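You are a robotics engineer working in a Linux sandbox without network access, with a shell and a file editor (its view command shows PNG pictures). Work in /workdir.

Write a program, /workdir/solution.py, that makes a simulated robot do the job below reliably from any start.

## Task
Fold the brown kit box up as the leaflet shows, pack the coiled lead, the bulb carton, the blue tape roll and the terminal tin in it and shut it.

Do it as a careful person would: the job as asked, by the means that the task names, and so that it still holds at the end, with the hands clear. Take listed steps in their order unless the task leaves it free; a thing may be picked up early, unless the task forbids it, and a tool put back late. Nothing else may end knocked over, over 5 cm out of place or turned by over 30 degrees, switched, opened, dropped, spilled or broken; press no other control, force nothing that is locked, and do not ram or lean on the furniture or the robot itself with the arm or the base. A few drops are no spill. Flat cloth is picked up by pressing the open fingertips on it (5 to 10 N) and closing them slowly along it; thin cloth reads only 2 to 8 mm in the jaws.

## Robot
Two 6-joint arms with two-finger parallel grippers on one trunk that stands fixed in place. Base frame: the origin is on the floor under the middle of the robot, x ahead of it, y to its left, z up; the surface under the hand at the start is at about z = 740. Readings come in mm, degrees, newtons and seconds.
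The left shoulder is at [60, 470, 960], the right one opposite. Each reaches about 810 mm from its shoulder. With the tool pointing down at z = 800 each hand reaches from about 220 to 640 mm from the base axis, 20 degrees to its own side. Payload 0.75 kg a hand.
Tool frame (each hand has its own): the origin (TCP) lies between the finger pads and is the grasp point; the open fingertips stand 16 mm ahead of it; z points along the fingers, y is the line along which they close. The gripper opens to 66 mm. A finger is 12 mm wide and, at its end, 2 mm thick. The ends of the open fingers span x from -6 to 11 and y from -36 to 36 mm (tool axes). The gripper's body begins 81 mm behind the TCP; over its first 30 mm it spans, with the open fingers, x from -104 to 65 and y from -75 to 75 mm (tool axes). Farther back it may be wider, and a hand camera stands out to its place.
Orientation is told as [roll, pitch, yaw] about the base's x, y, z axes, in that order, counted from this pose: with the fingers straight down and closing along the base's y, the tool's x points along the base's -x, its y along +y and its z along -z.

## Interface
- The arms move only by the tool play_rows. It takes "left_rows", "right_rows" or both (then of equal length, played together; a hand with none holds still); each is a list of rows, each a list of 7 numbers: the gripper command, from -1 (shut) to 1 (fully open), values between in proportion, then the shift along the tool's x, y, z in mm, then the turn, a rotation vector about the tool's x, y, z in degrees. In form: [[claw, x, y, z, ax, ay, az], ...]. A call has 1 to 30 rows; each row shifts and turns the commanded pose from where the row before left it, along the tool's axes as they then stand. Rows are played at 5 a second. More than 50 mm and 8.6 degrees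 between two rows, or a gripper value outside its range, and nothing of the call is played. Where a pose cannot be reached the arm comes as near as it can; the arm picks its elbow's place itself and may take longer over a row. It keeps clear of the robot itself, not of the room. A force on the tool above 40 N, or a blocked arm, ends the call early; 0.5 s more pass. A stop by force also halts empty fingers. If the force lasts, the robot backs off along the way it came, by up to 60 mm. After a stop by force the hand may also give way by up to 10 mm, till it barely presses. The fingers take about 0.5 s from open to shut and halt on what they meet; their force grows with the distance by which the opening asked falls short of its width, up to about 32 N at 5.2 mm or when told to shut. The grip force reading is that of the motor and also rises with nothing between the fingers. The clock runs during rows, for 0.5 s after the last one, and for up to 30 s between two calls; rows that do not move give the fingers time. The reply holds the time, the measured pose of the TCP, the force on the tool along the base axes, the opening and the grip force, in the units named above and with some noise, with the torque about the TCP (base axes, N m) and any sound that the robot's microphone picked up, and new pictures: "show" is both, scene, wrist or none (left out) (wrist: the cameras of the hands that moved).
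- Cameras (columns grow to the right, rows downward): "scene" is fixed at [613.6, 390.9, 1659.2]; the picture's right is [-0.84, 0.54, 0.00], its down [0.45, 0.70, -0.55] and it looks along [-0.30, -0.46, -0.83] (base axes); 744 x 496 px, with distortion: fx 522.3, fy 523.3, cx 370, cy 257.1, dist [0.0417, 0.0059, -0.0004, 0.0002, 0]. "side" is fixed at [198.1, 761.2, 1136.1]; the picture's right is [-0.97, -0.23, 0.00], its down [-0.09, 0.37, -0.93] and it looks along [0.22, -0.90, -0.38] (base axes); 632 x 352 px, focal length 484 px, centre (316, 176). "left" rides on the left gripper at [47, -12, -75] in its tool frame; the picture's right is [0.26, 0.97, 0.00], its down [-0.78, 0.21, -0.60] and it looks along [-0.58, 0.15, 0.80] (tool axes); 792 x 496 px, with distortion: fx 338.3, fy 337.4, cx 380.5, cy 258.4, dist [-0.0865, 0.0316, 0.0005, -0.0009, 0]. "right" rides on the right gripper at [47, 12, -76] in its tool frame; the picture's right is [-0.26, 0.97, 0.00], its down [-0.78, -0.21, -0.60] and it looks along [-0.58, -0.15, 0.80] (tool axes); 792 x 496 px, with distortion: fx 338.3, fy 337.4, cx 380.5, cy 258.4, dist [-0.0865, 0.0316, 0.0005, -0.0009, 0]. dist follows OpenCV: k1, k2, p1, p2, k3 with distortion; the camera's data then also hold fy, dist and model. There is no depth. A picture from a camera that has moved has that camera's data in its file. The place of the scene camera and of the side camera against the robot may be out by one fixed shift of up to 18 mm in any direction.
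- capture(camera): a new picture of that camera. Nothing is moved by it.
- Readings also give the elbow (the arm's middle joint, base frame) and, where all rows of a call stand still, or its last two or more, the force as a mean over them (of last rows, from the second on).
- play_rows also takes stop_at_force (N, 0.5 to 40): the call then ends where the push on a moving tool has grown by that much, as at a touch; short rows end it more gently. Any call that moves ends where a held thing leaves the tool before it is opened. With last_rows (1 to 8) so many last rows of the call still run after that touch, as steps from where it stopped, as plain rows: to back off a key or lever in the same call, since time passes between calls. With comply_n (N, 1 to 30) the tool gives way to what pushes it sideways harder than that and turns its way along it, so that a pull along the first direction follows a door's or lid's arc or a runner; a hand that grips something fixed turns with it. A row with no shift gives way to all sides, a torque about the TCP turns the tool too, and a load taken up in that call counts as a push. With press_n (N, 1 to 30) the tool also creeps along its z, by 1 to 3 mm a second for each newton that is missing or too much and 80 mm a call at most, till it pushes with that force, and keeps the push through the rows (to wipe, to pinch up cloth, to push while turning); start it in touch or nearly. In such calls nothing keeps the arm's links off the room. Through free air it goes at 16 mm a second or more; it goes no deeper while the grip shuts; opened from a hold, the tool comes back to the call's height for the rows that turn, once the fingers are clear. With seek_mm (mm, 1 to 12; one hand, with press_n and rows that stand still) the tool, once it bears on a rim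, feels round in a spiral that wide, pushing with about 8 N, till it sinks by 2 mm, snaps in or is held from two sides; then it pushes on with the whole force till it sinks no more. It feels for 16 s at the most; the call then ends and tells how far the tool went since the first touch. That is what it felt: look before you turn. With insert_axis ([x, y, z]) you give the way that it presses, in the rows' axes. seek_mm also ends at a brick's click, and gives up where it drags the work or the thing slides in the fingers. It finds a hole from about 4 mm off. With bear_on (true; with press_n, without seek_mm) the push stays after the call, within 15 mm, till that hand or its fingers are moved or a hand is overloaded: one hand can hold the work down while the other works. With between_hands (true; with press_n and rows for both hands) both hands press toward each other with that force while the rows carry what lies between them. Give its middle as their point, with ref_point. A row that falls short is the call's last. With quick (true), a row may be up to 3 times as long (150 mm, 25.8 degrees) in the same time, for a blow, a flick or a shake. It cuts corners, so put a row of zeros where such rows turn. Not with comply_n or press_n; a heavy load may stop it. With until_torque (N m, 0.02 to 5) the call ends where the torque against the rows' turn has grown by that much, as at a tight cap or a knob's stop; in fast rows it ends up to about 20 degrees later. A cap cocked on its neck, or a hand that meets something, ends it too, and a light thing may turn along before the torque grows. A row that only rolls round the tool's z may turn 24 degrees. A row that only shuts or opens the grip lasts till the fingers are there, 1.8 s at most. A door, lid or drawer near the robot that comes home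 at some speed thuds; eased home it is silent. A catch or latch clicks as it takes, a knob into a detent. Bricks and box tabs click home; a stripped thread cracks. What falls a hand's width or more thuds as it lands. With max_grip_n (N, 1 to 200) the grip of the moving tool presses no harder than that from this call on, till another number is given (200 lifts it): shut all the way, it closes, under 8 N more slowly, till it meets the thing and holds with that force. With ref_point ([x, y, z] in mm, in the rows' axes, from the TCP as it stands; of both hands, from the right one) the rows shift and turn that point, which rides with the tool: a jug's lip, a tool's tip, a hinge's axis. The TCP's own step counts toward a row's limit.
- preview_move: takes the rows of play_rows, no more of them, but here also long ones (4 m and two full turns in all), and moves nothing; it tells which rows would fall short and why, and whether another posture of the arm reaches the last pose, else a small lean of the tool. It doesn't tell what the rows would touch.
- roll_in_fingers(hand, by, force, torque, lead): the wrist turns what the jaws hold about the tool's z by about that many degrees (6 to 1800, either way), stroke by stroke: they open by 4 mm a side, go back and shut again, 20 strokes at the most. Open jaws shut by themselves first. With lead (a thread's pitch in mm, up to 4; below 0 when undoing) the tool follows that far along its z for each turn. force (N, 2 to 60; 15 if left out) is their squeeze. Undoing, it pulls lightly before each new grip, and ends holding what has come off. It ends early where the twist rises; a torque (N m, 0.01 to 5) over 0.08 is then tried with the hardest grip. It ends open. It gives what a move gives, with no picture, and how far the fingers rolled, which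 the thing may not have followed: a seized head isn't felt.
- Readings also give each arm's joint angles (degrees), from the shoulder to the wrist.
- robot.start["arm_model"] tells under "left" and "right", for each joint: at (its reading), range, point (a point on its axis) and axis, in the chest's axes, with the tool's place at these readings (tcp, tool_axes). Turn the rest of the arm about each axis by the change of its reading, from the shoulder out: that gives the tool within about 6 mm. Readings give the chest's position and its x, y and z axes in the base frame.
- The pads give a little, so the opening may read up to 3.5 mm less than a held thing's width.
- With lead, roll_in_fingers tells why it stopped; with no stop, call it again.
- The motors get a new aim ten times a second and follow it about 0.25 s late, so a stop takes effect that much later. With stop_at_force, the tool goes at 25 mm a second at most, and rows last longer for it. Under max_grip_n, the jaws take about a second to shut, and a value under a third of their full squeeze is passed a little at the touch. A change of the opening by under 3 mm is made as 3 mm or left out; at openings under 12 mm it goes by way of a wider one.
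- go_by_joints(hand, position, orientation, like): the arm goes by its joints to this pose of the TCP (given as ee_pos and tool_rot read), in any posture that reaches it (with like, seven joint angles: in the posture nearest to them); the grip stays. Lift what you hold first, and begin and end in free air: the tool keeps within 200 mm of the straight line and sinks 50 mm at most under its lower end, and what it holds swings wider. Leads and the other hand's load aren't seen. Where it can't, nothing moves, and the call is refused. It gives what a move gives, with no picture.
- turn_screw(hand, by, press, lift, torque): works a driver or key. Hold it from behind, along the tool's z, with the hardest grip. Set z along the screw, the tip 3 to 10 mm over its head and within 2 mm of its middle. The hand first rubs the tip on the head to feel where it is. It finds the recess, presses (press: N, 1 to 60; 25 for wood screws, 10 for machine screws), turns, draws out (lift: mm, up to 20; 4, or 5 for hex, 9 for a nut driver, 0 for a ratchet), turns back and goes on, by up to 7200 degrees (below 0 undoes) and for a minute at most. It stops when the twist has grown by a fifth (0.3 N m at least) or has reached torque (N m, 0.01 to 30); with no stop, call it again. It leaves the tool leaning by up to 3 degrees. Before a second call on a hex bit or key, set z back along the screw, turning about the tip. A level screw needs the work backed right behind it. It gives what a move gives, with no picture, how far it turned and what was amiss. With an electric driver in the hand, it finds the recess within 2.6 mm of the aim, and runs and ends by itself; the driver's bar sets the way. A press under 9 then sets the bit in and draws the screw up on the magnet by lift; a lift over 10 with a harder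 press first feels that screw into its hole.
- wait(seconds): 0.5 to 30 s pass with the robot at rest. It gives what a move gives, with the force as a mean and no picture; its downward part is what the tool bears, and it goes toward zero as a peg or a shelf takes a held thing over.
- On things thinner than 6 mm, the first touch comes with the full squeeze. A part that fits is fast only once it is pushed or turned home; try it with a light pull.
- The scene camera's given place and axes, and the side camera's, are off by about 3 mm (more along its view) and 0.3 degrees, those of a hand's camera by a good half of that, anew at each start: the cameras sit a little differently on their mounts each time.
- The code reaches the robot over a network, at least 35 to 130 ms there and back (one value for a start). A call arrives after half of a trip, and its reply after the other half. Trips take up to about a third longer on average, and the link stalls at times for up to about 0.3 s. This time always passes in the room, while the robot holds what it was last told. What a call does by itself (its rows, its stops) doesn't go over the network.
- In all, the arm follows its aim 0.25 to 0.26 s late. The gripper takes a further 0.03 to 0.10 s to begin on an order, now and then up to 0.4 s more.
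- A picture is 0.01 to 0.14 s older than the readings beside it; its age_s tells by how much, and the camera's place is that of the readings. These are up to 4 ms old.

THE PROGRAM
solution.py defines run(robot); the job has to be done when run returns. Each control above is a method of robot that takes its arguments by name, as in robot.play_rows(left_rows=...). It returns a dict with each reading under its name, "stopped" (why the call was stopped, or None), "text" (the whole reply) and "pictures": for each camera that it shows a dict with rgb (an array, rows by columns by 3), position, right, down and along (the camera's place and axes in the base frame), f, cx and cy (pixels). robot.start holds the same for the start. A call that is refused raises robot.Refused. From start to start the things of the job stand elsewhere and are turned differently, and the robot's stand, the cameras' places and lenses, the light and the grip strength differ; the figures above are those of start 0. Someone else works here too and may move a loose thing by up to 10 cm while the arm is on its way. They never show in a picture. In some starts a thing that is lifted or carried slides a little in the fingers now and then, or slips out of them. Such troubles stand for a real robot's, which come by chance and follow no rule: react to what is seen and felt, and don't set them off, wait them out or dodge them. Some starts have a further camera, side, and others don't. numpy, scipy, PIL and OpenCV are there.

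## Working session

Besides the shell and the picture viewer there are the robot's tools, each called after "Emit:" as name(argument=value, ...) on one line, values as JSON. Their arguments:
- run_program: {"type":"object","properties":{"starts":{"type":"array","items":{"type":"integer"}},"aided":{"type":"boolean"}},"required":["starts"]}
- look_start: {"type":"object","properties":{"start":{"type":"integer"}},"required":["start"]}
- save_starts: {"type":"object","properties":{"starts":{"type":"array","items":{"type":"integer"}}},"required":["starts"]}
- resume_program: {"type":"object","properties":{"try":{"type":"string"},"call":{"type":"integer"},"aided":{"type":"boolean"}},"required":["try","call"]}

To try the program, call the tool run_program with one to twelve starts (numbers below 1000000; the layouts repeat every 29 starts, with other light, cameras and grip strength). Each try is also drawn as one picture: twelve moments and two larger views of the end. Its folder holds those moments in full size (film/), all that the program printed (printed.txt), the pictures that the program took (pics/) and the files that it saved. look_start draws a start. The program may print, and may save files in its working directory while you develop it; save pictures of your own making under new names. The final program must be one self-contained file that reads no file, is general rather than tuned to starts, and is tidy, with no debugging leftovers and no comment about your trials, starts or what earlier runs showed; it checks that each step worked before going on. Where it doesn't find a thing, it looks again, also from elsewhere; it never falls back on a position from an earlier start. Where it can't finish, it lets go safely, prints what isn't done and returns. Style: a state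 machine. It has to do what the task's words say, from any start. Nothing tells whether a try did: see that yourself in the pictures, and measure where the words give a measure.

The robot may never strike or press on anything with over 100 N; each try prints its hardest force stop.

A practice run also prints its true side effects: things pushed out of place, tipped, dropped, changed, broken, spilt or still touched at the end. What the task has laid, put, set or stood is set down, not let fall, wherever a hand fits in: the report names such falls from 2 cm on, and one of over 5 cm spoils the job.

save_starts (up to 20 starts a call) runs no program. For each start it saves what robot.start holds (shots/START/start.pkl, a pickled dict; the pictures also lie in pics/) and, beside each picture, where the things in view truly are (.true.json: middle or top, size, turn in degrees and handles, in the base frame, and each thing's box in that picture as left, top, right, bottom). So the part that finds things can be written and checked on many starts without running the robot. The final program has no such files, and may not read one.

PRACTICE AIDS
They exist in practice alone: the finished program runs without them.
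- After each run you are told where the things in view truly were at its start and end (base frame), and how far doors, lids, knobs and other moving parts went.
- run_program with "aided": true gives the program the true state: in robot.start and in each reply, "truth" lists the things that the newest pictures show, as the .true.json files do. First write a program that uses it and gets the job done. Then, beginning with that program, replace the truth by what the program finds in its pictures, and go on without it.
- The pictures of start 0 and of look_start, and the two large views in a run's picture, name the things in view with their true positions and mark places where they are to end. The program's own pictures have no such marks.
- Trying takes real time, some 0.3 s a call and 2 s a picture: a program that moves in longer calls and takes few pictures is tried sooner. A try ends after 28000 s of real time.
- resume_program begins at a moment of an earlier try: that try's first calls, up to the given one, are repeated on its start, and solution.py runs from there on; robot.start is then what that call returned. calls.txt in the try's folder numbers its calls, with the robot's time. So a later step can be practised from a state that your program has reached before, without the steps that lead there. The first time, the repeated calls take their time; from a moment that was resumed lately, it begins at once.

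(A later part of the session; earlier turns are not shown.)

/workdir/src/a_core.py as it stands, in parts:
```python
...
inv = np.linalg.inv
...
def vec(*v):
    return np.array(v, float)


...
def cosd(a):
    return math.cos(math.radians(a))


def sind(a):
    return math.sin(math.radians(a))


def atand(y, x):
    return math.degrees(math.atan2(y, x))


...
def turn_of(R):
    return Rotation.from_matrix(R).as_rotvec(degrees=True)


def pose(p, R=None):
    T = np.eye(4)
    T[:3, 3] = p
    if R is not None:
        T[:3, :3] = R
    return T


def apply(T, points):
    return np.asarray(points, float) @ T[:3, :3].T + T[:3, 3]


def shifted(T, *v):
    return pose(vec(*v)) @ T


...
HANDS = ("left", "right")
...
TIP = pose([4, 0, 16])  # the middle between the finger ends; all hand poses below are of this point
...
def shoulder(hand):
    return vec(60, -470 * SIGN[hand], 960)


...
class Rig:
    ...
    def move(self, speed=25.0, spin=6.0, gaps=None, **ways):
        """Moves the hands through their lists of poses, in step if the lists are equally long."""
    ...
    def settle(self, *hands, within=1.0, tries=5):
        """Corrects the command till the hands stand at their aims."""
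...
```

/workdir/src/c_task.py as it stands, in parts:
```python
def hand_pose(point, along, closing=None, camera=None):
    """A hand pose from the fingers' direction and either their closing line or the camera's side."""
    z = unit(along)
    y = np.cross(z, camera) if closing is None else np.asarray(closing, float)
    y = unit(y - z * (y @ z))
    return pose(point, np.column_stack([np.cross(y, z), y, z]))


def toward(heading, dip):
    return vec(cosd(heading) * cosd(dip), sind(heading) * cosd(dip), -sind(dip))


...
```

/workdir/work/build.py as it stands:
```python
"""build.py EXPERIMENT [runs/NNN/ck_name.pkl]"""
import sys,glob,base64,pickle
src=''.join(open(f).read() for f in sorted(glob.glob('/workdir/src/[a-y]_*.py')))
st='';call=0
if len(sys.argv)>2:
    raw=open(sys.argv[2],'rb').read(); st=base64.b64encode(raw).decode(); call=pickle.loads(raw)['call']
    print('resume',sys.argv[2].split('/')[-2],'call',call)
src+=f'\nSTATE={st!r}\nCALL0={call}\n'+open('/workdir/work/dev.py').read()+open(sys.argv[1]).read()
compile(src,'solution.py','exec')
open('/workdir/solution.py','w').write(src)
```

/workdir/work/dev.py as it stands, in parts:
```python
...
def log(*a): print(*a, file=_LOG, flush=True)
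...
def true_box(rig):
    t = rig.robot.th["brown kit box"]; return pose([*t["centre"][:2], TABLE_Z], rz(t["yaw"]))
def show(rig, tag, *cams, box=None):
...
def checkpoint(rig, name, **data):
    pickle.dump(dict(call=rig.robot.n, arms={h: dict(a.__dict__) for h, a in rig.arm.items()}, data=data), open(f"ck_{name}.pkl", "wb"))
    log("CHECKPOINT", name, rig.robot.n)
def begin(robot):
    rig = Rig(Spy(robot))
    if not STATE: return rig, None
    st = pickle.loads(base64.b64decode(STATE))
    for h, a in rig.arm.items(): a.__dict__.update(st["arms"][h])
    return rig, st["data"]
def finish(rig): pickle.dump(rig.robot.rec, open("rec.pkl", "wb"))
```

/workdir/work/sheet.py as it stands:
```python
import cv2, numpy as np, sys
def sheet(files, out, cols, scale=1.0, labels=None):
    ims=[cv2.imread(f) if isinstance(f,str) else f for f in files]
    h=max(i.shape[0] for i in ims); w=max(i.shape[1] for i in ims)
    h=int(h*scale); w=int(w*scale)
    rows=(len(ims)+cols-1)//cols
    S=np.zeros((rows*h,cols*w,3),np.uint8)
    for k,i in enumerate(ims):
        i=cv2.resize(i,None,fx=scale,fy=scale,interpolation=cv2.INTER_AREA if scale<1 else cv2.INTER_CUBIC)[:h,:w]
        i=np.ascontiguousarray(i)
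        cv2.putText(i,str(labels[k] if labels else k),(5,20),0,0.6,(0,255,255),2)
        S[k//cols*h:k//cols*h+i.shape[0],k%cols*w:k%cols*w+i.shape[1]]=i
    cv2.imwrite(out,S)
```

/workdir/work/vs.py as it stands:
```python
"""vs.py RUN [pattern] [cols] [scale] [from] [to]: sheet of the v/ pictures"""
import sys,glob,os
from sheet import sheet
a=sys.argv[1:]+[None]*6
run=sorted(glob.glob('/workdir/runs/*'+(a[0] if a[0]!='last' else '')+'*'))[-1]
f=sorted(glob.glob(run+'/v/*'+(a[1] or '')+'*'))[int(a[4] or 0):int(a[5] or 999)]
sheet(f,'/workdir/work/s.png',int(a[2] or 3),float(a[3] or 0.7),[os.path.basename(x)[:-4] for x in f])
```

```bash
cd /workdir; cat $(ls -d runs/*|tail -1)/dev.txt; python3 work/vs.py last "" 4 0.5
```

```text
[41] touch: box [413.0, 9.0, 741.0] 179.0 tilt 0 | 
       L at [108.1 -21.6   1.7] miss [ 0.6 -1.6  0.7] F [-3.4  4.7  5.7] w 66.0
[42] press: box [413.0, 9.0, 741.0] 179.0 tilt 0 | 
       L at [107.9 -21.5   1.5] miss [ 0.4 -1.5  0.5] F [ 0.2 -0.7 13.4] w 65.8
[44] pinch: box [413.0, 9.0, 741.0] 179.0 tilt 0 | 
       L at [106.9 -21.2   1.5] miss [-0.6 -1.2  0.5] F [-2.2  3.2 13.3] w 62.5
3.1
[46] a4: box [410.0, 10.0, 741.0] 179.0 tilt 0 | RS=0
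       L at [102.5 -21.5   3.4] miss [-5.  -1.5  0.1] F [-1.3  5.   5.1] w 48.5
[48] a10: box [401.0, 12.0, 741.0] -180.0 tilt 0 | RS=0 LBE=0 RBE=0
       L at [101.5 -23.    4.3] miss [-5.5 -3.  -2.4] F [1.2 0.2 3.5] w 27.0
[50] a20: box [397.0, 13.0, 741.0] -179.0 tilt 0 | RS=0 LBE=0 RBE=0
       L at [103.4 -23.8   4.3] miss [-2.1 -3.8 -7.9] F [-7.2 10.2  2.2] w 0.0
[53] free: box [414.0, 6.0, 741.0] 180.0 tilt 0 | RS=0 LFE=0 RFE=0 LBE=0? RBE=0 FW=0 RW=0
       L at [105.6 -21.2  50.9] miss [ 0.  -1.2 -1.4] F [ 1.  -0.9 -5.7] w 65.5
[61] touch: box [414.0, 6.0, 741.0] 180.0 tilt 0 | RS=0 LFE=0 RFE=0 LBE=0? RBE=0 FW=0 RW=0
       L at [108.3 -21.3   2.5] miss [ 0.8 -1.3  1.5] F [-2.5  4.   3.2] w 65.5
[62] press: box [414.0, 6.0, 741.0] 180.0 tilt 0 | RS=0 LFE=0 RFE=0 LBE=0? RBE=0 FW=0 RW=0
       L at [108.3 -20.7   1.5] miss [ 0.8 -0.7  0.5] F [ 1.4 -2.9 12.8] w 65.5
[64] pinch: box [413.0, 6.0, 741.0] 180.0 tilt 0 | RS=0 LFE=0 RFE=0 LBE=0? RBE=0 FW=0 RW=0
       L at [107.4 -21.    1.4] miss [-0.1 -1.   0.4] F [ 2.3 -5.1 13. ] w 63.2
7.0
[66] a4: box [410.0, 7.0, 741.0] -180.0 tilt 0 | RS=0 LFE=0 RFE=0 LBE=0? RBE=0 RW=0
       L at [102.6 -21.2   3.3] miss [-4.8 -1.2  0. ] F [-1.6  5.2 10.1] w 46.5
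[68] a10: box [400.0, 9.0, 741.0] -179.0 tilt 0 | RS=0 LFE=0 RFE=0 LBE=0 RBE=0 RW=0?
       L at [101.4 -23.4   4. ] miss [-5.6 -3.4 -2.7] F [-2.2  3.7  5.6] w 21.2
[70] a20: box [393.0, 11.0, 741.0] -178.0 tilt 0 | RS=0 LFE=0 RFE=0 LBE=0 RBE=0 RW=0?
       L at [103.9 -24.7   2.9] miss [-1.6 -4.7 -9.4] F [-8.2  9.7  3.2] w 0.0
[73] free: box [413.0, 2.0, 741.0] -179.0 tilt 0 | LS=0 RS=0 LFE=0 RFE=0 LBE=0? RBE=1 FW=0 WT=-0 RW=0
       L at [103.8 -20.3  51.1] miss [-1.7 -0.3 -1.2] F [ 1.6 -2.  -6.5] w 65.5
[81] touch: box [412.0, 5.0, 741.0] -179.0 tilt 0 | LS=0 RS=-0 LFE=0 RFE=0 LBE=0? RBE=1 FW=0 WT=-0 RW=0
       L at [106.9 -20.6   2.6] miss [-0.5 -0.6  5. ] F [-4.8  9.6 17.9] w 65.5
[82] press: box [412.0, 5.0, 741.0] -179.0 tilt 0 | LS=0 RS=-0 LFE=0 RFE=0 LBE=0? RBE=1 FW=0 WT=-0 RW=0
       L at [106.8 -20.4   2.6] miss [-0.5 -0.4  5. ] F [-2.9  4.6 24.2] w 65.5
[84] pinch: box [412.0, 5.0, 741.0] -179.0 tilt 0 | LS=0 RS=-0 LFE=0 RFE=0 LBE=0? RBE=1 FW=0 WT=-0 RW=0
       L at [116.1 -20.3   1.3] miss [ 8.8 -0.3  3.8] F [-6.6  7.5 26.6] w 46.8
2.2
[87] free: box [417.0, 4.0, 741.0] -180.0 tilt 0 | LS=0 LFE=0 RFE=0 LBE=0? RBE=1 FW=0 WT=-0 RW=0
       L at [110.9 -17.7  35.8] miss [ 3.6  2.3 -1.7] F [ 2.9 -8.2 -4.4] w 66.0
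```

```bash
cd /workdir; cat > work/e6.py <<'E'
def run(robot):
    rig, d = begin(robot); box = d["box"]; L, R = rig.arm["left"], rig.arm["right"]
    def spot(h, p, z):
        P = apply(box, [*p, z]); hd = atand(*(P - shoulder(h))[1::-1])
        return hand_pose(P, toward(hd, 65), camera=toward(hd, 0))
    pts = {"left": (0, -110), "right": (0, 130)}
    rig.move(gaps={"left": 30, "right": 30}, **{h: [spot(h, p, 100), spot(h, p, 8)] for h, p in pts.items()}); rig.settle("left", "right")
    rig.move(speed=3, **{h: spot(h, p, 1.5) for h, p in pts.items()}); show(rig, "touch", box=box)
    for a in (L, R): a.push = vec(0, 0, -4)
    rig.move(**{h: rig.arm[h].aim for h in HANDS}); show(rig, "press", box=box)
    rig.move(speed=8, **{h: shifted(rig.arm[h].aim, -58, 0, 0) for h in HANDS}); show(rig, "drag", "left", "scene", box=box)
    for a in (L, R): a.push = vec(0, 0, 0)
    rig.move(speed=10, **{h: shifted(rig.arm[h].aim, 0, 0, 60) for h in HANDS}); show(rig, "up", "left", "scene", "side", box=box)
    box = true_box(rig)
    hold = box @ hand_pose([55, 70, 1.5], toward(-90, 50), closing=[1, 0, 0])
    rig.move(gaps={"right": 40}, right=[shifted(hold, 0, 0, 60), shifted(hold, 0, 0, 8)]); rig.settle("right")
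    rig.move(speed=3, right=hold); R.push = vec(0, 0, -8); rig.move(right=hold); show(rig, "hold", box=box)
    def low(x, z, dip=85):
        return box @ hand_pose([x, -55, z], toward(180, dip), closing=[-1, 0, 0]) @ pose([0, 33, 0])
    rig.move(gaps={"left": 66}, left=[low(146, 60), low(146, 8)]); rig.settle("left")
    show(rig, "ready", "left", "scene", "side", box=box)
    checkpoint(rig, "ready", box=box)
    for z in (0, -4, -8, -12):
        for dip in (90, 80, 70):
            T = low(143, z, dip); step = TIP @ inv(L.sent) @ T @ inv(TIP)
            r = rig.robot.preview_move(left_rows=[[1, *step[:3, 3], *turn_of(step[:3, :3])]])
            log(z, dip, r["text"][:200])
    finish(rig)
E
python3 work/build.py work/e6.py runs/005_start5/ck_cal.pkl
```

```text
resume 005_start5 call 33
```

Emit:
resume_program(try="005_start5", call=33, aided=true)

```text
start 5: the program crashed; ended at 62 s after 0 calls; force stops 0; side effects: none; picture: runs/008_start5/film.png
truly, at the start (base frame, mm): brown kit box middle [413.0, 9.0, 741.0], turned 179.0 degrees; coiled lead middle [277.0, 240.0, 750.0], turned 178.0 degrees; brown kit box inside top [413.0, 8.0, 742.0], turned 179.0 degrees; bulb carton middle [526.0, 295.0, 754.0], turned -119.0 degrees; blue tape roll middle [604.0, 184.0, 749.0], turned 116.0 degrees; terminal tin middle [328.0, -432.0, 750.0], turned 172.0 degrees; brown kit box right back ear middle [299.0, -101.0, 741.0], turned to 0.0 degrees (shut 90.0, open 0.0); brown kit box back wall middle [411.0, -103.0, 741.0], turned to -0.0 degrees (shut 90.0, open 0.0); brown kit box inner wall middle [416.0, 179.0, 741.0], turned to -0.0 degrees (shut 90.0, open 0.0); brown kit box right side middle [300.0, 11.0, 741.0],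 turned to -0.0 degrees (shut 90.0, open 0.0); brown kit box right lid wing middle [306.0, -212.0, 741.0], turned to 0.0 degrees (shut 90.0, open 0.0); brown kit box wall top middle [415.0, 150.0, 741.0], turned to -0.0 degrees (shut 90.0, open 0.0); brown kit box lid middle [409.0, -210.0, 741.0], turned to 0.0 degrees (shut 90.0, open 0.0); brown kit box front wall middle [415.0, 121.0, 741.0], turned to -0.0 degrees (shut 90.0, open 0.0); brown kit box left front ear middle [527.0, 119.0, 741.0], turned to -0.0 degrees (shut 90.0, open 0.0); brown kit box left back ear middle [524.0, -104.0, 741.0], turned to 0.0 degrees (shut 90.0, open 0.0)
truly, at the end (base frame, mm): brown kit box middle [413.0, 9.0, 741.0], turned 179.0 degrees; coiled lead middle [277.0, 240.0, 750.0], turned 178.0 degrees; brown kit box inside top [413.0, 8.0, 742.0], turned 179.0 degrees; bulb carton middle [526.0, 295.0, 754.0], turned -119.0 degrees; blue tape roll middle [604.0, 184.0, 749.0], turned 116.0 degrees; terminal tin middle [328.0, -432.0, 750.0], turned 172.0 degrees; brown kit box lid flap middle [408.0, -314.0, 741.0], turned to 0.0 degrees (shut 90.0, open 0.0); brown kit box right lid wing middle [306.0, -212.0, 741.0], turned to 0.0 degrees (shut 90.0, open 0.0); brown kit box lid middle [409.0, -210.0, 741.0], turned to 0.0 degrees (shut 90.0, open 0.0); brown kit box inner wall middle [416.0, 179.0, 741.0], turned to -0.0 degrees (shut 90.0, open 0.0); brown kit box left lid wing middle [512.0, -216.0, 741.0], turned to 0.0 degrees (shut 90.0, open 0.0); brown kit box wall top middle [415.0, 150.0, 741.0], turned to -0.0 degrees (shut 90.0, open 0.0); brown kit box right front ear middle [302.0, 123.0, 741.0], turned to -0.0 degrees (shut 90.0, open 0.0); folded blue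 t-shirt middle [473.0, 688.0, 769.0], turned -89.0 degrees; brown kit box front wall middle [415.0, 121.0, 741.0], turned to -0.0 degrees (shut 90.0, open 0.0); brown kit box right back ear middle [299.0, -101.0, 741.0], turned to 0.0 degrees (shut 90.0, open 0.0)
truly, parts that move: brown kit box right back ear turns from 90 (shut) to 0 (open) degrees: 0 at the start, 0 to 0 on the way, 0 at the end; brown kit box back wall turns from 90 (shut) to 0 (open) degrees: -0 at the start, -0 to -0 on the way, -0 at the end; brown kit box inner wall turns from 90 (shut) to 0 (open) degrees: -0 at the start, -0 to -0 on the way, -0 at the end; brown kit box right side turns from 90 (shut) to 0 (open) degrees: -0 at the start, -0 to -0 on the way, -0 at the end; brown kit box right lid wing turns from 90 (shut) to 0 (open) degrees: 0 at the start, 0 to 0 on the way, 0 at the end; brown kit box wall top turns from 90 (shut) to 0 (open) degrees: -0 at the start, -0 to -0 on the way, -0 at the end; brown kit box lid turns from 90 (shut) to 0 (open) degrees: 0 at the start, 0 to 0 on the way, 0 at the end; brown kit box front wall turns from 90 (shut) to 0 (open) degrees: -0 at the start, -0 to -0 on the way, -0 at the end
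Traceback (most recent call last):
  File "solution.py", line 502, in run
    rig.move(gaps={"left": 30, "right": 30}, **{h: [spot(h, p, 100), spot(h, p, 8)] for h, p in pts.items()}); rig.settle("left", "right")
    ~~~~~~~~^^^^^^^^^^^^^^^^^^^^^^^^^^^^^^^^^^^^^^^^^^^^^^^^^^^^^^^^^^^^^^^^^^^^^^^^^^^^^^^^^^^^^^^^^^^^^^^^^
  File "solution.py", line 218, in move
    rows[h] += [self.arm[h].row(blend(w[k], w[k + 1], (i + 1) / n), gap) for i in range(n)]
                ~~~~~~~~~~~~~~~^^^^^^^^^^^^^^^^^^^^^^^^^^^^^^^^^^^^^^^^^
  File "solution.py", line 170, in row
    raise Trouble(f"the {self.hand} hand can't reach {np.round(aim[:3, 3])}")
<run_path>.Trouble: the left hand can't reach [413. 122. 840.]
```

```bash
cd /workdir; cat $(ls -d runs/*|tail -1)/dev.txt; python3 work/vs.py last "" 3 0.75
```

```text
Traceback (most recent call last):
  File "/workdir/work/vs.py", line 7, in <module>
    sheet(f,'/workdir/work/s.png',int(a[2] or 3),float(a[3] or 0.7),[os.path.basename(x)[:-4] for x in f])
    ~~~~~^^^^^^^^^^^^^^^^^^^^^^^^^^^^^^^^^^^^^^^^^^^^^^^^^^^^^^^^^^^^^^^^^^^^^^^^^^^^^^^^^^^^^^^^^^^^^^^^^
  File "/workdir/work/sheet.py", line 4, in sheet
    h=max(i.shape[0] for i in ims); w=max(i.shape[1] for i in ims)
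ValueError: max() iterable argument is empty
```

View /workdir/work/s.png

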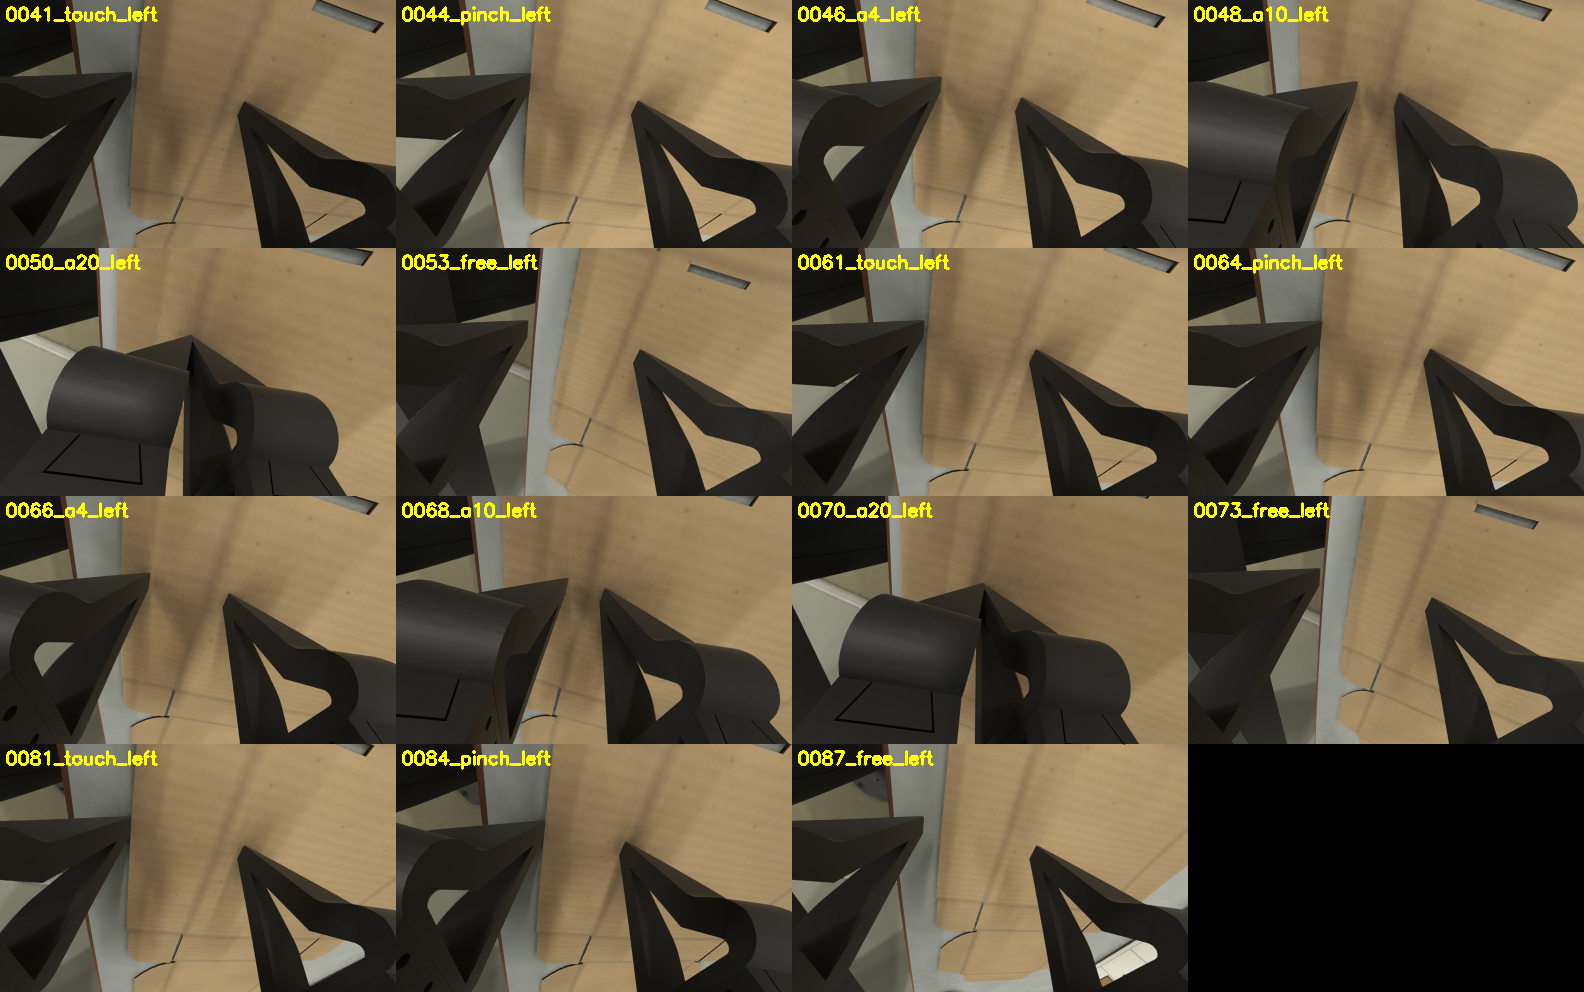

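```bash
cd /workdir; sed -i 's/camera=toward(hd, 0))/camera=-toward(hd, 0))/; s/toward(hd, 65)/toward(hd, 75)/' work/e6.py; python3 work/build.py work/e6.py runs/005_start5/ck_cal.pkl
```

```text
resume 005_start5 call 33
```

Emit:
resume_program(try="005_start5", call=33, aided=true)

```text
start 5: the program ran to its end; ended at 95 s after 41 calls; force stops 0; side effects: kit box is still touched; picture: runs/009_start5/film.png
truly, at the start (base frame, mm): brown kit box middle [413.0, 9.0, 741.0], turned 179.0 degrees; coiled lead middle [277.0, 240.0, 750.0], turned 178.0 degrees; brown kit box inside top [413.0, 8.0, 742.0], turned 179.0 degrees; bulb carton middle [526.0, 295.0, 754.0], turned -119.0 degrees; blue tape roll middle [604.0, 184.0, 749.0], turned 116.0 degrees; terminal tin middle [328.0, -432.0, 750.0], turned 172.0 degrees; brown kit box right back ear middle [299.0, -101.0, 741.0], turned to 0.0 degrees (shut 90.0, open 0.0); brown kit box back wall middle [411.0, -103.0, 741.0], turned to -0.0 degrees (shut 90.0, open 0.0); brown kit box inner wall middle [416.0, 179.0, 741.0], turned to -0.0 degrees (shut 90.0, open 0.0); brown kit box right side middle [300.0, 11.0, 741.0], turned to -0.0 degrees (shut 90.0, open 0.0); brown kit box right lid wing middle [306.0, -212.0, 741.0], turned to 0.0 degrees (shut 90.0, open 0.0); brown kit box wall top middle [415.0, 150.0, 741.0], turned to -0.0 degrees (shut 90.0, open 0.0); brown kit box lid middle [409.0, -210.0, 741.0], turned to 0.0 degrees (shut 90.0, open 0.0); brown kit box front wall middle [415.0, 121.0, 741.0], turned to -0.0 degrees (shut 90.0, open 0.0); brown kit box left front ear middle [527.0, 119.0, 741.0], turned to -0.0 degrees (shut 90.0, open 0.0); brown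 kit box left back ear middle [524.0, -104.0, 741.0], turned to 0.0 degrees (shut 90.0, open 0.0)
truly, at the end (base frame, mm): brown kit box middle [369.0, 11.0, 741.0], turned -180.0 degrees; coiled lead middle [277.0, 240.0, 750.0], turned 178.0 degrees; brown kit box inside top [369.0, 9.0, 742.0], turned -180.0 degrees; bulb carton middle [526.0, 295.0, 754.0], turned -119.0 degrees; blue tape roll middle [604.0, 184.0, 749.0], turned 116.0 degrees; terminal tin middle [328.0, -432.0, 750.0], turned 172.0 degrees; brown kit box right side middle [256.0, 10.0, 741.0], turned to 0.1 degrees (shut 90.0, open 0.0); brown kit box right front ear middle [256.0, 122.0, 741.0], turned to 0.0 degrees (shut 90.0, open 0.0); brown kit box back wall middle [370.0, -101.0, 741.0], turned to 0.1 degrees (shut 90.0, open 0.0); brown kit box right back ear middle [257.0, -101.0, 741.0], turned to 0.1 degrees (shut 90.0, open 0.0); brown kit box front wall middle [368.0, 123.0, 741.0], turned to -0.0 degrees (shut 90.0, open 0.0); brown kit box wall top middle [368.0, 152.0, 741.0], turned to 0.1 degrees (shut 90.0, open 0.0); brown kit box lid middle [370.0, -209.0, 741.0], turned to -0.1 degrees (shut 90.0, open 0.0); brown kit box right lid wing middle [267.0, -213.0, 741.0], turned to 0.1 degrees (shut 90.0, open 0.0); brown kit box inner wall middle [368.0, 181.0, 741.0], turned to 0.0 degrees (shut 90.0, open 0.0); brown kit box left back ear middle [482.0, -100.0, 741.0], turned to 0.0 degrees (shut 90.0, open 0.0)
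truly, parts that move: brown kit box right back ear turns from 90 (shut) to 0 (open) degrees: 0 at the start, 0 to 0.1 on the way, 0.1 at the end; brown kit box back wall turns from 90 (shut) to 0 (open) degrees: -0 at the start, -0 to 0.1 on the way, 0.1 at the end; brown kit box inner wall turns from 90 (shut) to 0 (open) degrees: -0 at the start, -0 to -0 on the way, 0 at the end; brown kit box right side turns from 90 (shut) to 0 (open) degrees: -0 at the start, -0 to 0.1 on the way, 0.1 at the end; brown kit box right lid wing turns from 90 (shut) to 0 (open) degrees: 0 at the start, 0 to 0.1 on the way, 0.1 at the end; brown kit box wall top turns from 90 (shut) to 0 (open) degrees: -0 at the start, -0 to 0.1 on the way, 0.1 at the end; brown kit box lid turns from 90 (shut) to 0 (open) degrees: 0 at the start, -0.1 to 0 on the way, -0.1 at the end; brown kit box front wall turns from 90 (shut) to 0 (open) degrees: -0 at the start, -0 to -0 on the way, -0 at the end
```

```bash
cd /workdir; cat $(ls -d runs/*|tail -1)/dev.txt; python3 work/vs.py last "" 3 0.75
```

```text
[37] touch: box [413.0, 9.0, 741.0] 179.0 tilt 0 | 
       L at [  -0.6 -109.4    3.1] miss [-0.6  0.6  1.6] F [-3.1  4.6  5. ] w 30.0 R at [  0.8 130.2   2.7] miss [0.8 0.2 1.2] F [-0.2 -0.3  3.2] w 30.0
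[38] press: box [413.0, 9.0, 741.0] 179.0 tilt 0 | 
       L at [  -0.8 -109.2    2.9] miss [-0.8  0.8  1.4] F [-2.9  4.   8.6] w 30.0 R at [  0.7 130.2   2.3] miss [0.7 0.2 0.8] F [0.2 0.5 8.6] w 30.0
[41] drag: box [369.0, 10.0, 741.0] -180.0 tilt 0 | WT=0 RW=0
       L at [  53.1 -111.6    3.2] miss [-4.9 -2.2  1.7] F [ 7.5 -5.  -0.7] w 29.8 R at [ 54.9 134.    2.8] miss [-3.1  3.5  1.3] F [ 6.4  5.  -0.5] w 29.8
[45] up: box [369.0, 10.0, 741.0] -180.0 tilt 0 | WT=0 RW=0
       L at [  56.8 -107.3   62.1] miss [-1.2  2.2  0.6] F [-0.1 -0.2 -5.3] w 30.0 R at [ 58.6 128.7  64.6] miss [ 0.6 -1.8  3.1] F [ 0.1  0.2 -5.4] w 30.0
[53] hold: box [369.0, 11.0, 741.0] -180.0 tilt 0 | WT=0 RW=0
       L at [  10.8 -107.3   66.1] miss [-2.8  4.6  4.6] F [ 0.9 -0.9 -4.3] w 30.0 R at [54.4 66.9  4.9] miss [-0.6 -3.1  3.4] F [-2.  -1.5  8.6] w 40.0
[62] ready: box [369.0, 11.0, 741.0] -180.0 tilt 0 | RS=0 RBE=0 WT=0 BW=0 LID=-0 RW=0
       L at [114.3 -55.3  12.4] miss [ 1.2 -0.3  1.5] F [ 0.  -0.4  3.3] w 66.0 R at [54.3 66.9  4.7] miss [-0.7 -3.1  3.2] F [-2.9 -3.4 11. ] w 40.0
CHECKPOINT ready 62
0 90 every row is in reach
0 80 left hand would fall short: row 1 (row 1: the arm would meet the robot's body; short by 8.0 mm and 6.0 degrees; no clear posture reaches the last pose from here; it does with the tool turned by [0.0, 
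0 70 left hand would fall short: row 1 (row 1: the arm would meet the robot's body; short by 12.0 mm and 16.0 degrees; no clear posture reaches the last pose from here; it does with the tool turned by [0.0
-4 90 every row is in reach
-4 80 left hand would fall short: row 1 (row 1: the arm would meet the robot's body; short by 4.0 mm and 6.0 degrees; no clear posture reaches the last pose from here; it does with the tool turned by [0.0, 
-4 70 left hand would fall short: row 1 (row 1: the arm would meet the robot's body; short by 8.0 mm and 16.0 degrees; no clear posture reaches the last pose from here; it does with the tool turned by [0.0,
-8 90 every row is in reach
-8 80 left hand would fall short: row 1 (row 1: the arm would meet the robot's body; short by 3.0 mm and 6.0 degrees; no clear posture reaches the last pose from here; it does with the tool turned by [0.0, 
-8 70 left hand would fall short: row 1 (row 1: the arm would meet the robot's body; short by 4.0 mm and 16.0 degrees; no clear posture reaches the last pose from here; it does with the tool turned by [0.0,
-12 90 every row is in reach
-12 80 left hand would fall short: row 1 (row 1: the arm would meet the robot's body; short by 6.0 mm and 6.0 degrees; no clear posture reaches the last pose from here; it does with the tool turned by [0.0, 
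-12 70 left hand would fall short: row 1 (row 1: the arm would meet the robot's body; short by 2.0 mm and 16.0 degrees; no clear posture reaches the last pose from here; it does with the tool turned by [0.0,
```

View /workdir/work/s.png

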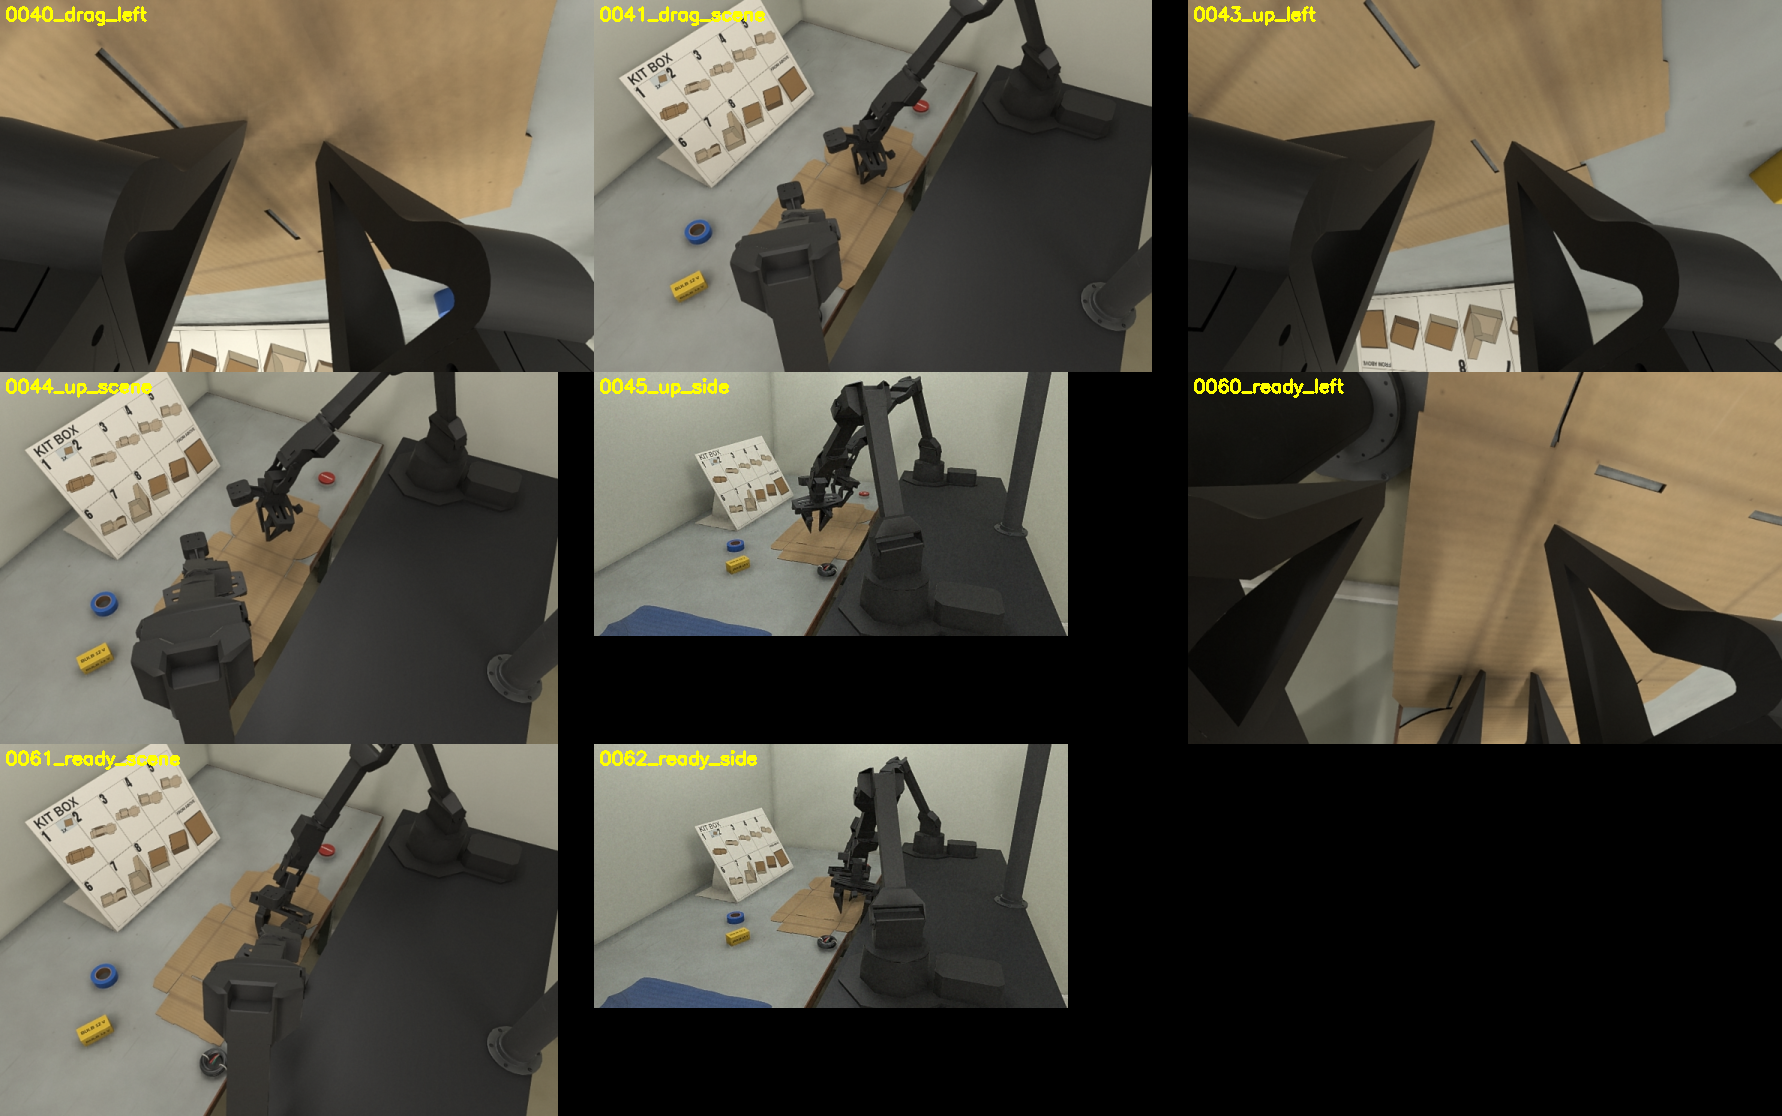

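```bash
cd /workdir; cat > work/e7.py <<'E'
def run(robot):
    rig, d = begin(robot); box = d["box"]; L, R = rig.arm["left"], rig.arm["right"]
    def low(x, z, dip=87):
        return box @ hand_pose([x, -55, z], toward(180, dip), closing=[-1, 0, 0]) @ pose([0, 33, 0])
    rig.move(speed=4, left=[low(143, 5), low(143, -12), low(138, -12)]); show(rig, "low", "left", box=box)
    L.push = box[:3, :3] @ vec(-2, 0, 0); rig.move(left=low(138, -12)); show(rig, "push", box=box)
    def arc(a, r=51.5): return low(86.25 + r * cosd(a), -12 + r * sind(a))
    for a in (5, 10, 20, 30, 40):
        rig.move(speed=3, left=arc(a)); show(rig, f"a{a}", "left", box=box)
    L.push = vec(0, 0, 0)
    def back(a, r=30): return low(86.25 + r * cosd(a) + sind(a), 0.5 + r * sind(a) - cosd(a))
    prev = 45
    for a in (60, 90, 110, 130, 150):
        rig.move(speed=8, left=[back(b) for b in np.arange(prev, a + 1, 5)]); show(rig, f"fold{a}", "left", box=box)
        prev = max(10, a - 80)
        rig.move(speed=8, left=[back(b) for b in np.arange(a, prev - 1, -5)]); show(rig, f"free{a}", "left", box=box)
    rig.robot.wait(seconds=20); show(rig, "later", "left", box=box)
    finish(rig)
E
python3 work/build.py work/e7.py runs/009_start5/ck_ready.pkl
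```

```text
resume 009_start5 call 62
```

Emit:
resume_program(try="009_start5", call=62, aided=true)

```text
start 5: the program ran to its end; ended at 165 s after 35 calls; force stops 0; side effects: kit box is still touched; picture: runs/010_start5/film.png
truly, at the start (base frame, mm): brown kit box middle [413.0, 9.0, 741.0], turned 179.0 degrees; coiled lead middle [277.0, 240.0, 750.0], turned 178.0 degrees; brown kit box inside top [413.0, 8.0, 742.0], turned 179.0 degrees; bulb carton middle [526.0, 295.0, 754.0], turned -119.0 degrees; blue tape roll middle [604.0, 184.0, 749.0], turned 116.0 degrees; terminal tin middle [328.0, -432.0, 750.0], turned 172.0 degrees; brown kit box right back ear middle [299.0, -101.0, 741.0], turned to 0.0 degrees (shut 90.0, open 0.0); brown kit box back wall middle [411.0, -103.0, 741.0], turned to -0.0 degrees (shut 90.0, open 0.0); brown kit box inner wall middle [416.0, 179.0, 741.0], turned to -0.0 degrees (shut 90.0, open 0.0); brown kit box right side middle [300.0, 11.0, 741.0], turned to -0.0 degrees (shut 90.0, open 0.0); brown kit box right lid wing middle [306.0, -212.0, 741.0], turned to 0.0 degrees (shut 90.0, open 0.0); brown kit box wall top middle [415.0, 150.0, 741.0], turned to -0.0 degrees (shut 90.0, open 0.0); brown kit box lid middle [409.0, -210.0, 741.0], turned to 0.0 degrees (shut 90.0, open 0.0); brown kit box front wall middle [415.0, 121.0, 741.0], turned to -0.0 degrees (shut 90.0, open 0.0); brown kit box left front ear middle [527.0, 119.0, 741.0], turned to -0.0 degrees (shut 90.0, open 0.0); brown kit box left back ear middle [524.0, -104.0, 741.0], turned to 0.0 degrees (shut 90.0, open 0.0)
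truly, at the end (base frame, mm): brown kit box middle [386.0, -2.0, 741.0], turned 176.0 degrees; coiled lead middle [277.0, 240.0, 750.0], turned 178.0 degrees; brown kit box inside top [386.0, -3.0, 742.0], turned 176.0 degrees; bulb carton middle [526.0, 295.0, 754.0], turned -119.0 degrees; blue tape roll middle [604.0, 184.0, 749.0], turned 116.0 degrees; terminal tin middle [328.0, -432.0, 750.0], turned 172.0 degrees; brown kit box back wall middle [378.0, -113.0, 741.0], turned to 0.1 degrees (shut 90.0, open 0.0); brown kit box right back ear middle [266.0, -105.0, 742.0], turned to 0.1 degrees (shut 90.0, open 0.0); brown kit box right side middle [273.0, 6.0, 742.0], turned to 1.2 degrees (shut 90.0, open 0.0); brown kit box right front ear middle [281.0, 118.0, 742.0], turned to 0.1 degrees (shut 90.0, open 0.0); brown kit box front wall middle [393.0, 110.0, 741.0], turned to 0.1 degrees (shut 90.0, open 0.0); brown kit box wall top middle [395.0, 139.0, 741.0], turned to 0.1 degrees (shut 90.0, open 0.0); brown kit box inner wall middle [397.0, 168.0, 742.0], turned to 0.0 degrees (shut 90.0, open 0.0); brown kit box lid middle [371.0, -221.0, 741.0], turned to -0.1 degrees (shut 90.0, open 0.0); brown kit box right lid wing middle [268.0, -217.0, 741.0], turned to 0.1 degrees (shut 90.0, open 0.0); brown kit box left back ear middle [490.0, -120.0, 741.0], turned to 0.1 degrees (shut 90.0, open 0.0)
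truly, parts that move: brown kit box right back ear turns from 90 (shut) to 0 (open) degrees: 0 at the start, 0 to 0.1 on the way, 0.1 at the end; brown kit box back wall turns from 90 (shut) to 0 (open) degrees: -0 at the start, -0 to 0.1 on the way, 0.1 at the end; brown kit box inner wall turns from 90 (shut) to 0 (open) degrees: -0 at the start, -0 to -0 on the way, 0 at the end; brown kit box right side turns from 90 (shut) to 0 (open) degrees: -0 at the start, -0 to 1.8 on the way, 1.2 at the end; brown kit box right lid wing turns from 90 (shut) to 0 (open) degrees: 0 at the start, 0 to 0.1 on the way, 0.1 at the end; brown kit box wall top turns from 90 (shut) to 0 (open) degrees: -0 at the start, -0 to 0.1 on the way, 0.1 at the end; brown kit box lid turns from 90 (shut) to 0 (open) degrees: 0 at the start, -0.1 to 0 on the way, -0.1 at the end; brown kit box front wall turns from 90 (shut) to 0 (open) degrees: -0 at the start, -0 to 0.2 on the way, 0.1 at the end
```

```bash
cd /workdir; cat $(ls -d runs/*|tail -1)/dev.txt | cut -c1-130; python3 work/vs.py last "" 5 0.42
```

```text
[64] low: box [369.0, 11.0, 741.0] -180.0 tilt 0 | RS=0 RBE=0 WT=0 BW=0 LID=-0 RW=0
       L at [108.  -51.6  -0.8] miss [2.9 3.4 9.4] F [-9.1 13.6 16.9] w 65.0 R at [53.9 66.8  4.7] miss [-1.1 -3.2  3.2] F [-2.7 -
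[65] push: box [370.0, 10.0, 741.0] 180.0 tilt 0 | RS=0 RBE=0 WT=0 BW=0 LID=-0 RW=0
       L at [106.5 -51.   -0.8] miss [1.4 4.  9.4] F [-9.7 14.9 16. ] w 64.8 R at [53.  67.5  4.6] miss [-2.  -2.5  3.1] F [-1.8 -
[67] a5: box [372.0, 9.0, 741.0] 179.0 tilt 0 | RS=1 RBE=0 WT=0 BW=0 LID=-0 RW=0
       L at [101.8 -50.8   1. ] miss [-2.8  4.2  6.7] F [-3.7  4.  -3.8] w 66.0 R at [52.6 67.6  4.7] miss [-2.4 -2.4  3.2] F [-1.
[69] a10: box [372.0, 8.0, 741.0] 179.0 tilt 0 | RS=2 RBE=0 WT=0 BW=0 LID=-0 RW=0
       L at [100.9 -51.3   1.6] miss [-3.1  3.7  2.9] F [-1.3 -2.8 -7.1] w 66.0 R at [52.5 67.6  4.7] miss [-2.5 -2.4  3.2] F [-1.
[71] a20: box [373.0, 8.0, 741.0] 178.0 tilt 0 | RS=1 RBE=0 WT=0 BW=0 LID=-0 RW=0
       L at [ 93.1 -54.6  10.1] miss [-8.6  0.4  2.7] F [-0.1  0.5 -6.3] w 66.0 R at [52.3 67.5  4.7] miss [-2.7 -2.5  3.2] F [-1.
[73] a30: box [373.0, 8.0, 741.0] 178.0 tilt 0 | RS=1 RBE=0 WT=0 BW=0 LID=-0 RW=0
       L at [ 90.3 -53.9  17. ] miss [-7.6  1.1  1.5] F [-0.5  0.6 -5.8] w 66.0 R at [52.3 67.5  4.6] miss [-2.7 -2.5  3.1] F [-1.
[75] a40: box [373.0, 8.0, 741.0] 178.0 tilt 0 | RS=1 RBE=0 WT=0 BW=0 LID=-0 RW=0
       L at [ 85.5 -54.1  24.6] miss [-7.3  0.9  1.7] F [ 0.1 -1.2 -6. ] w 66.0 R at [52.3 67.5  4.6] miss [-2.7 -2.5  3.1] F [-1.
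[77] fold60: box [377.0, 5.0, 741.0] 178.0 tilt 0 | RS=1 RFE=0 LBE=0 RBE=0 WT=0 BW=0 LID=-0 RW=0
       L at [ 75.3 -52.7  28.8] miss [6.1 2.3 1.1] F [-7.1 11.4 -2.7] w 66.0 R at [49.3 69.2  4.6] miss [-5.7 -0.8  3.1] F [ 0.4 -
[79] free60: box [377.0, 5.0, 741.0] 178.0 tilt 0 | RS=1 RFE=0 LBE=0 RBE=0 WT=0 BW=0 LID=-0 RW=0
       L at [ 81.4 -56.    8.2] miss [-1.6 -1.   1.7] F [-0.4 -0.1  3. ] w 66.0 R at [49.1 69.3  4.6] miss [-5.9 -0.7  3.1] F [-0.
[81] fold90: box [381.0, 3.0, 741.0] 178.0 tilt 0 | RS=1 RFE=0 LBE=0 RBE=0 WT=0 RW=0
       L at [ 65.6 -55.2  26.9] miss [11.4 -0.2 -5.4] F [-8.8 12.7 -4.8] w 66.0 R at [44.5 71.9  5.1] miss [-10.5   1.9   3.6] F [
[83] free90: box [381.0, 3.0, 741.0] 178.0 tilt 0 | RS=1 RFE=0 LBE=0 RBE=0 WT=0 BW=0 LID=-0 RW=0
       L at [ 81.1 -56.3   9.5] miss [-1.9 -1.3  3. ] F [ 1.3 -2.2  3.6] w 66.0 R at [44.7 71.6  4.8] miss [-10.3   1.6   3.3] F [
[85] fold110: box [381.0, 3.0, 741.0] 178.0 tilt 0 | RS=1 RFE=0 LBE=0 RBE=0 WT=0 BW=0 LID=-0 RW=0
       L at [ 44.  -52.2  34.7] miss [0.  2.8 3.9] F [-5.6  7.3  1.5] w 66.0 R at [44.7 71.6  4.7] miss [-10.3   1.6   3.2] F [ 0.
[87] free110: box [381.0, 3.0, 741.0] 178.0 tilt 0 | RS=1 RFE=0 RBE=0 WT=0 BW=0 LID=-0 RW=0
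       L at [ 77.9 -54.9  18. ] miss [-1.9  0.1  1.6] F [ 1.2 -1.9  2.8] w 66.0 R at [44.8 71.5  4.8] miss [-10.2   1.5   3.3] F [
[89] fold130: box [391.0, -5.0, 741.0] 176.0 tilt 0 | RS=1 RFE=0 LBE=0 RBE=0 FW=0 WT=0 BW=0 LID=-0 RW=0
       L at [ 43.5 -47.3  31.9] miss [8.7 7.7 6.1] F [-12.5  17.4   8.3] w 66.0 R at [35.2 77.9  4.6] miss [-19.8   7.9   3.1] F [
[91] free130: box [388.0, -3.0, 741.0] 176.0 tilt 0 | RS=1 RFE=0 LBE=0 RBE=0 FW=0 WT=0 BW=0 LID=-0 RW=0
       L at [ 71.2 -56.1  25.5] miss [-2.1 -1.1  0.9] F [ 5.  -8.2 -2.9] w 66.0 R at [38.2 75.4  4.9] miss [-16.8   5.4   3.4] F [
[93] fold150: box [387.0, -3.0, 741.0] 176.0 tilt 0 | RS=1 RFE=0 LBE=0 RBE=0 FW=0 WT=0 BW=0 LID=-0 RW=0
       L at [ 27.1 -51.1  21.5] miss [-0.8  3.9  3.4] F [-5.1  7.2  2.8] w 66.0 R at [38.8 74.6  5. ] miss [-16.2   4.6   3.5] F [
[95] free150: box [387.0, -2.0, 741.0] 176.0 tilt 0 | RS=1 RFE=0 LBE=0 RBE=0 FW=0 WT=0 BW=0 LID=-0 RW=0
       L at [ 63.7 -54.7  29.5] miss [-0.8  0.3 -0.5] F [ 5.7 -9.6 -3.3] w 66.0 R at [39.4 74.2  5. ] miss [-15.6   4.2   3.5] F [
[97] later: box [386.0, -2.0, 741.0] 176.0 tilt 0 | RS=1 RFE=0 LBE=0 RBE=0 FW=0 WT=0 BW=0 LID=-0 RW=0
       L at [ 63.7 -54.7  29.5] miss [-0.8  0.3 -0.5] F [ 5.7 -9.6 -3.3] w 66.0 R at [39.4 74.2  5. ] miss [-15.6   4.2   3.5] F [
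```

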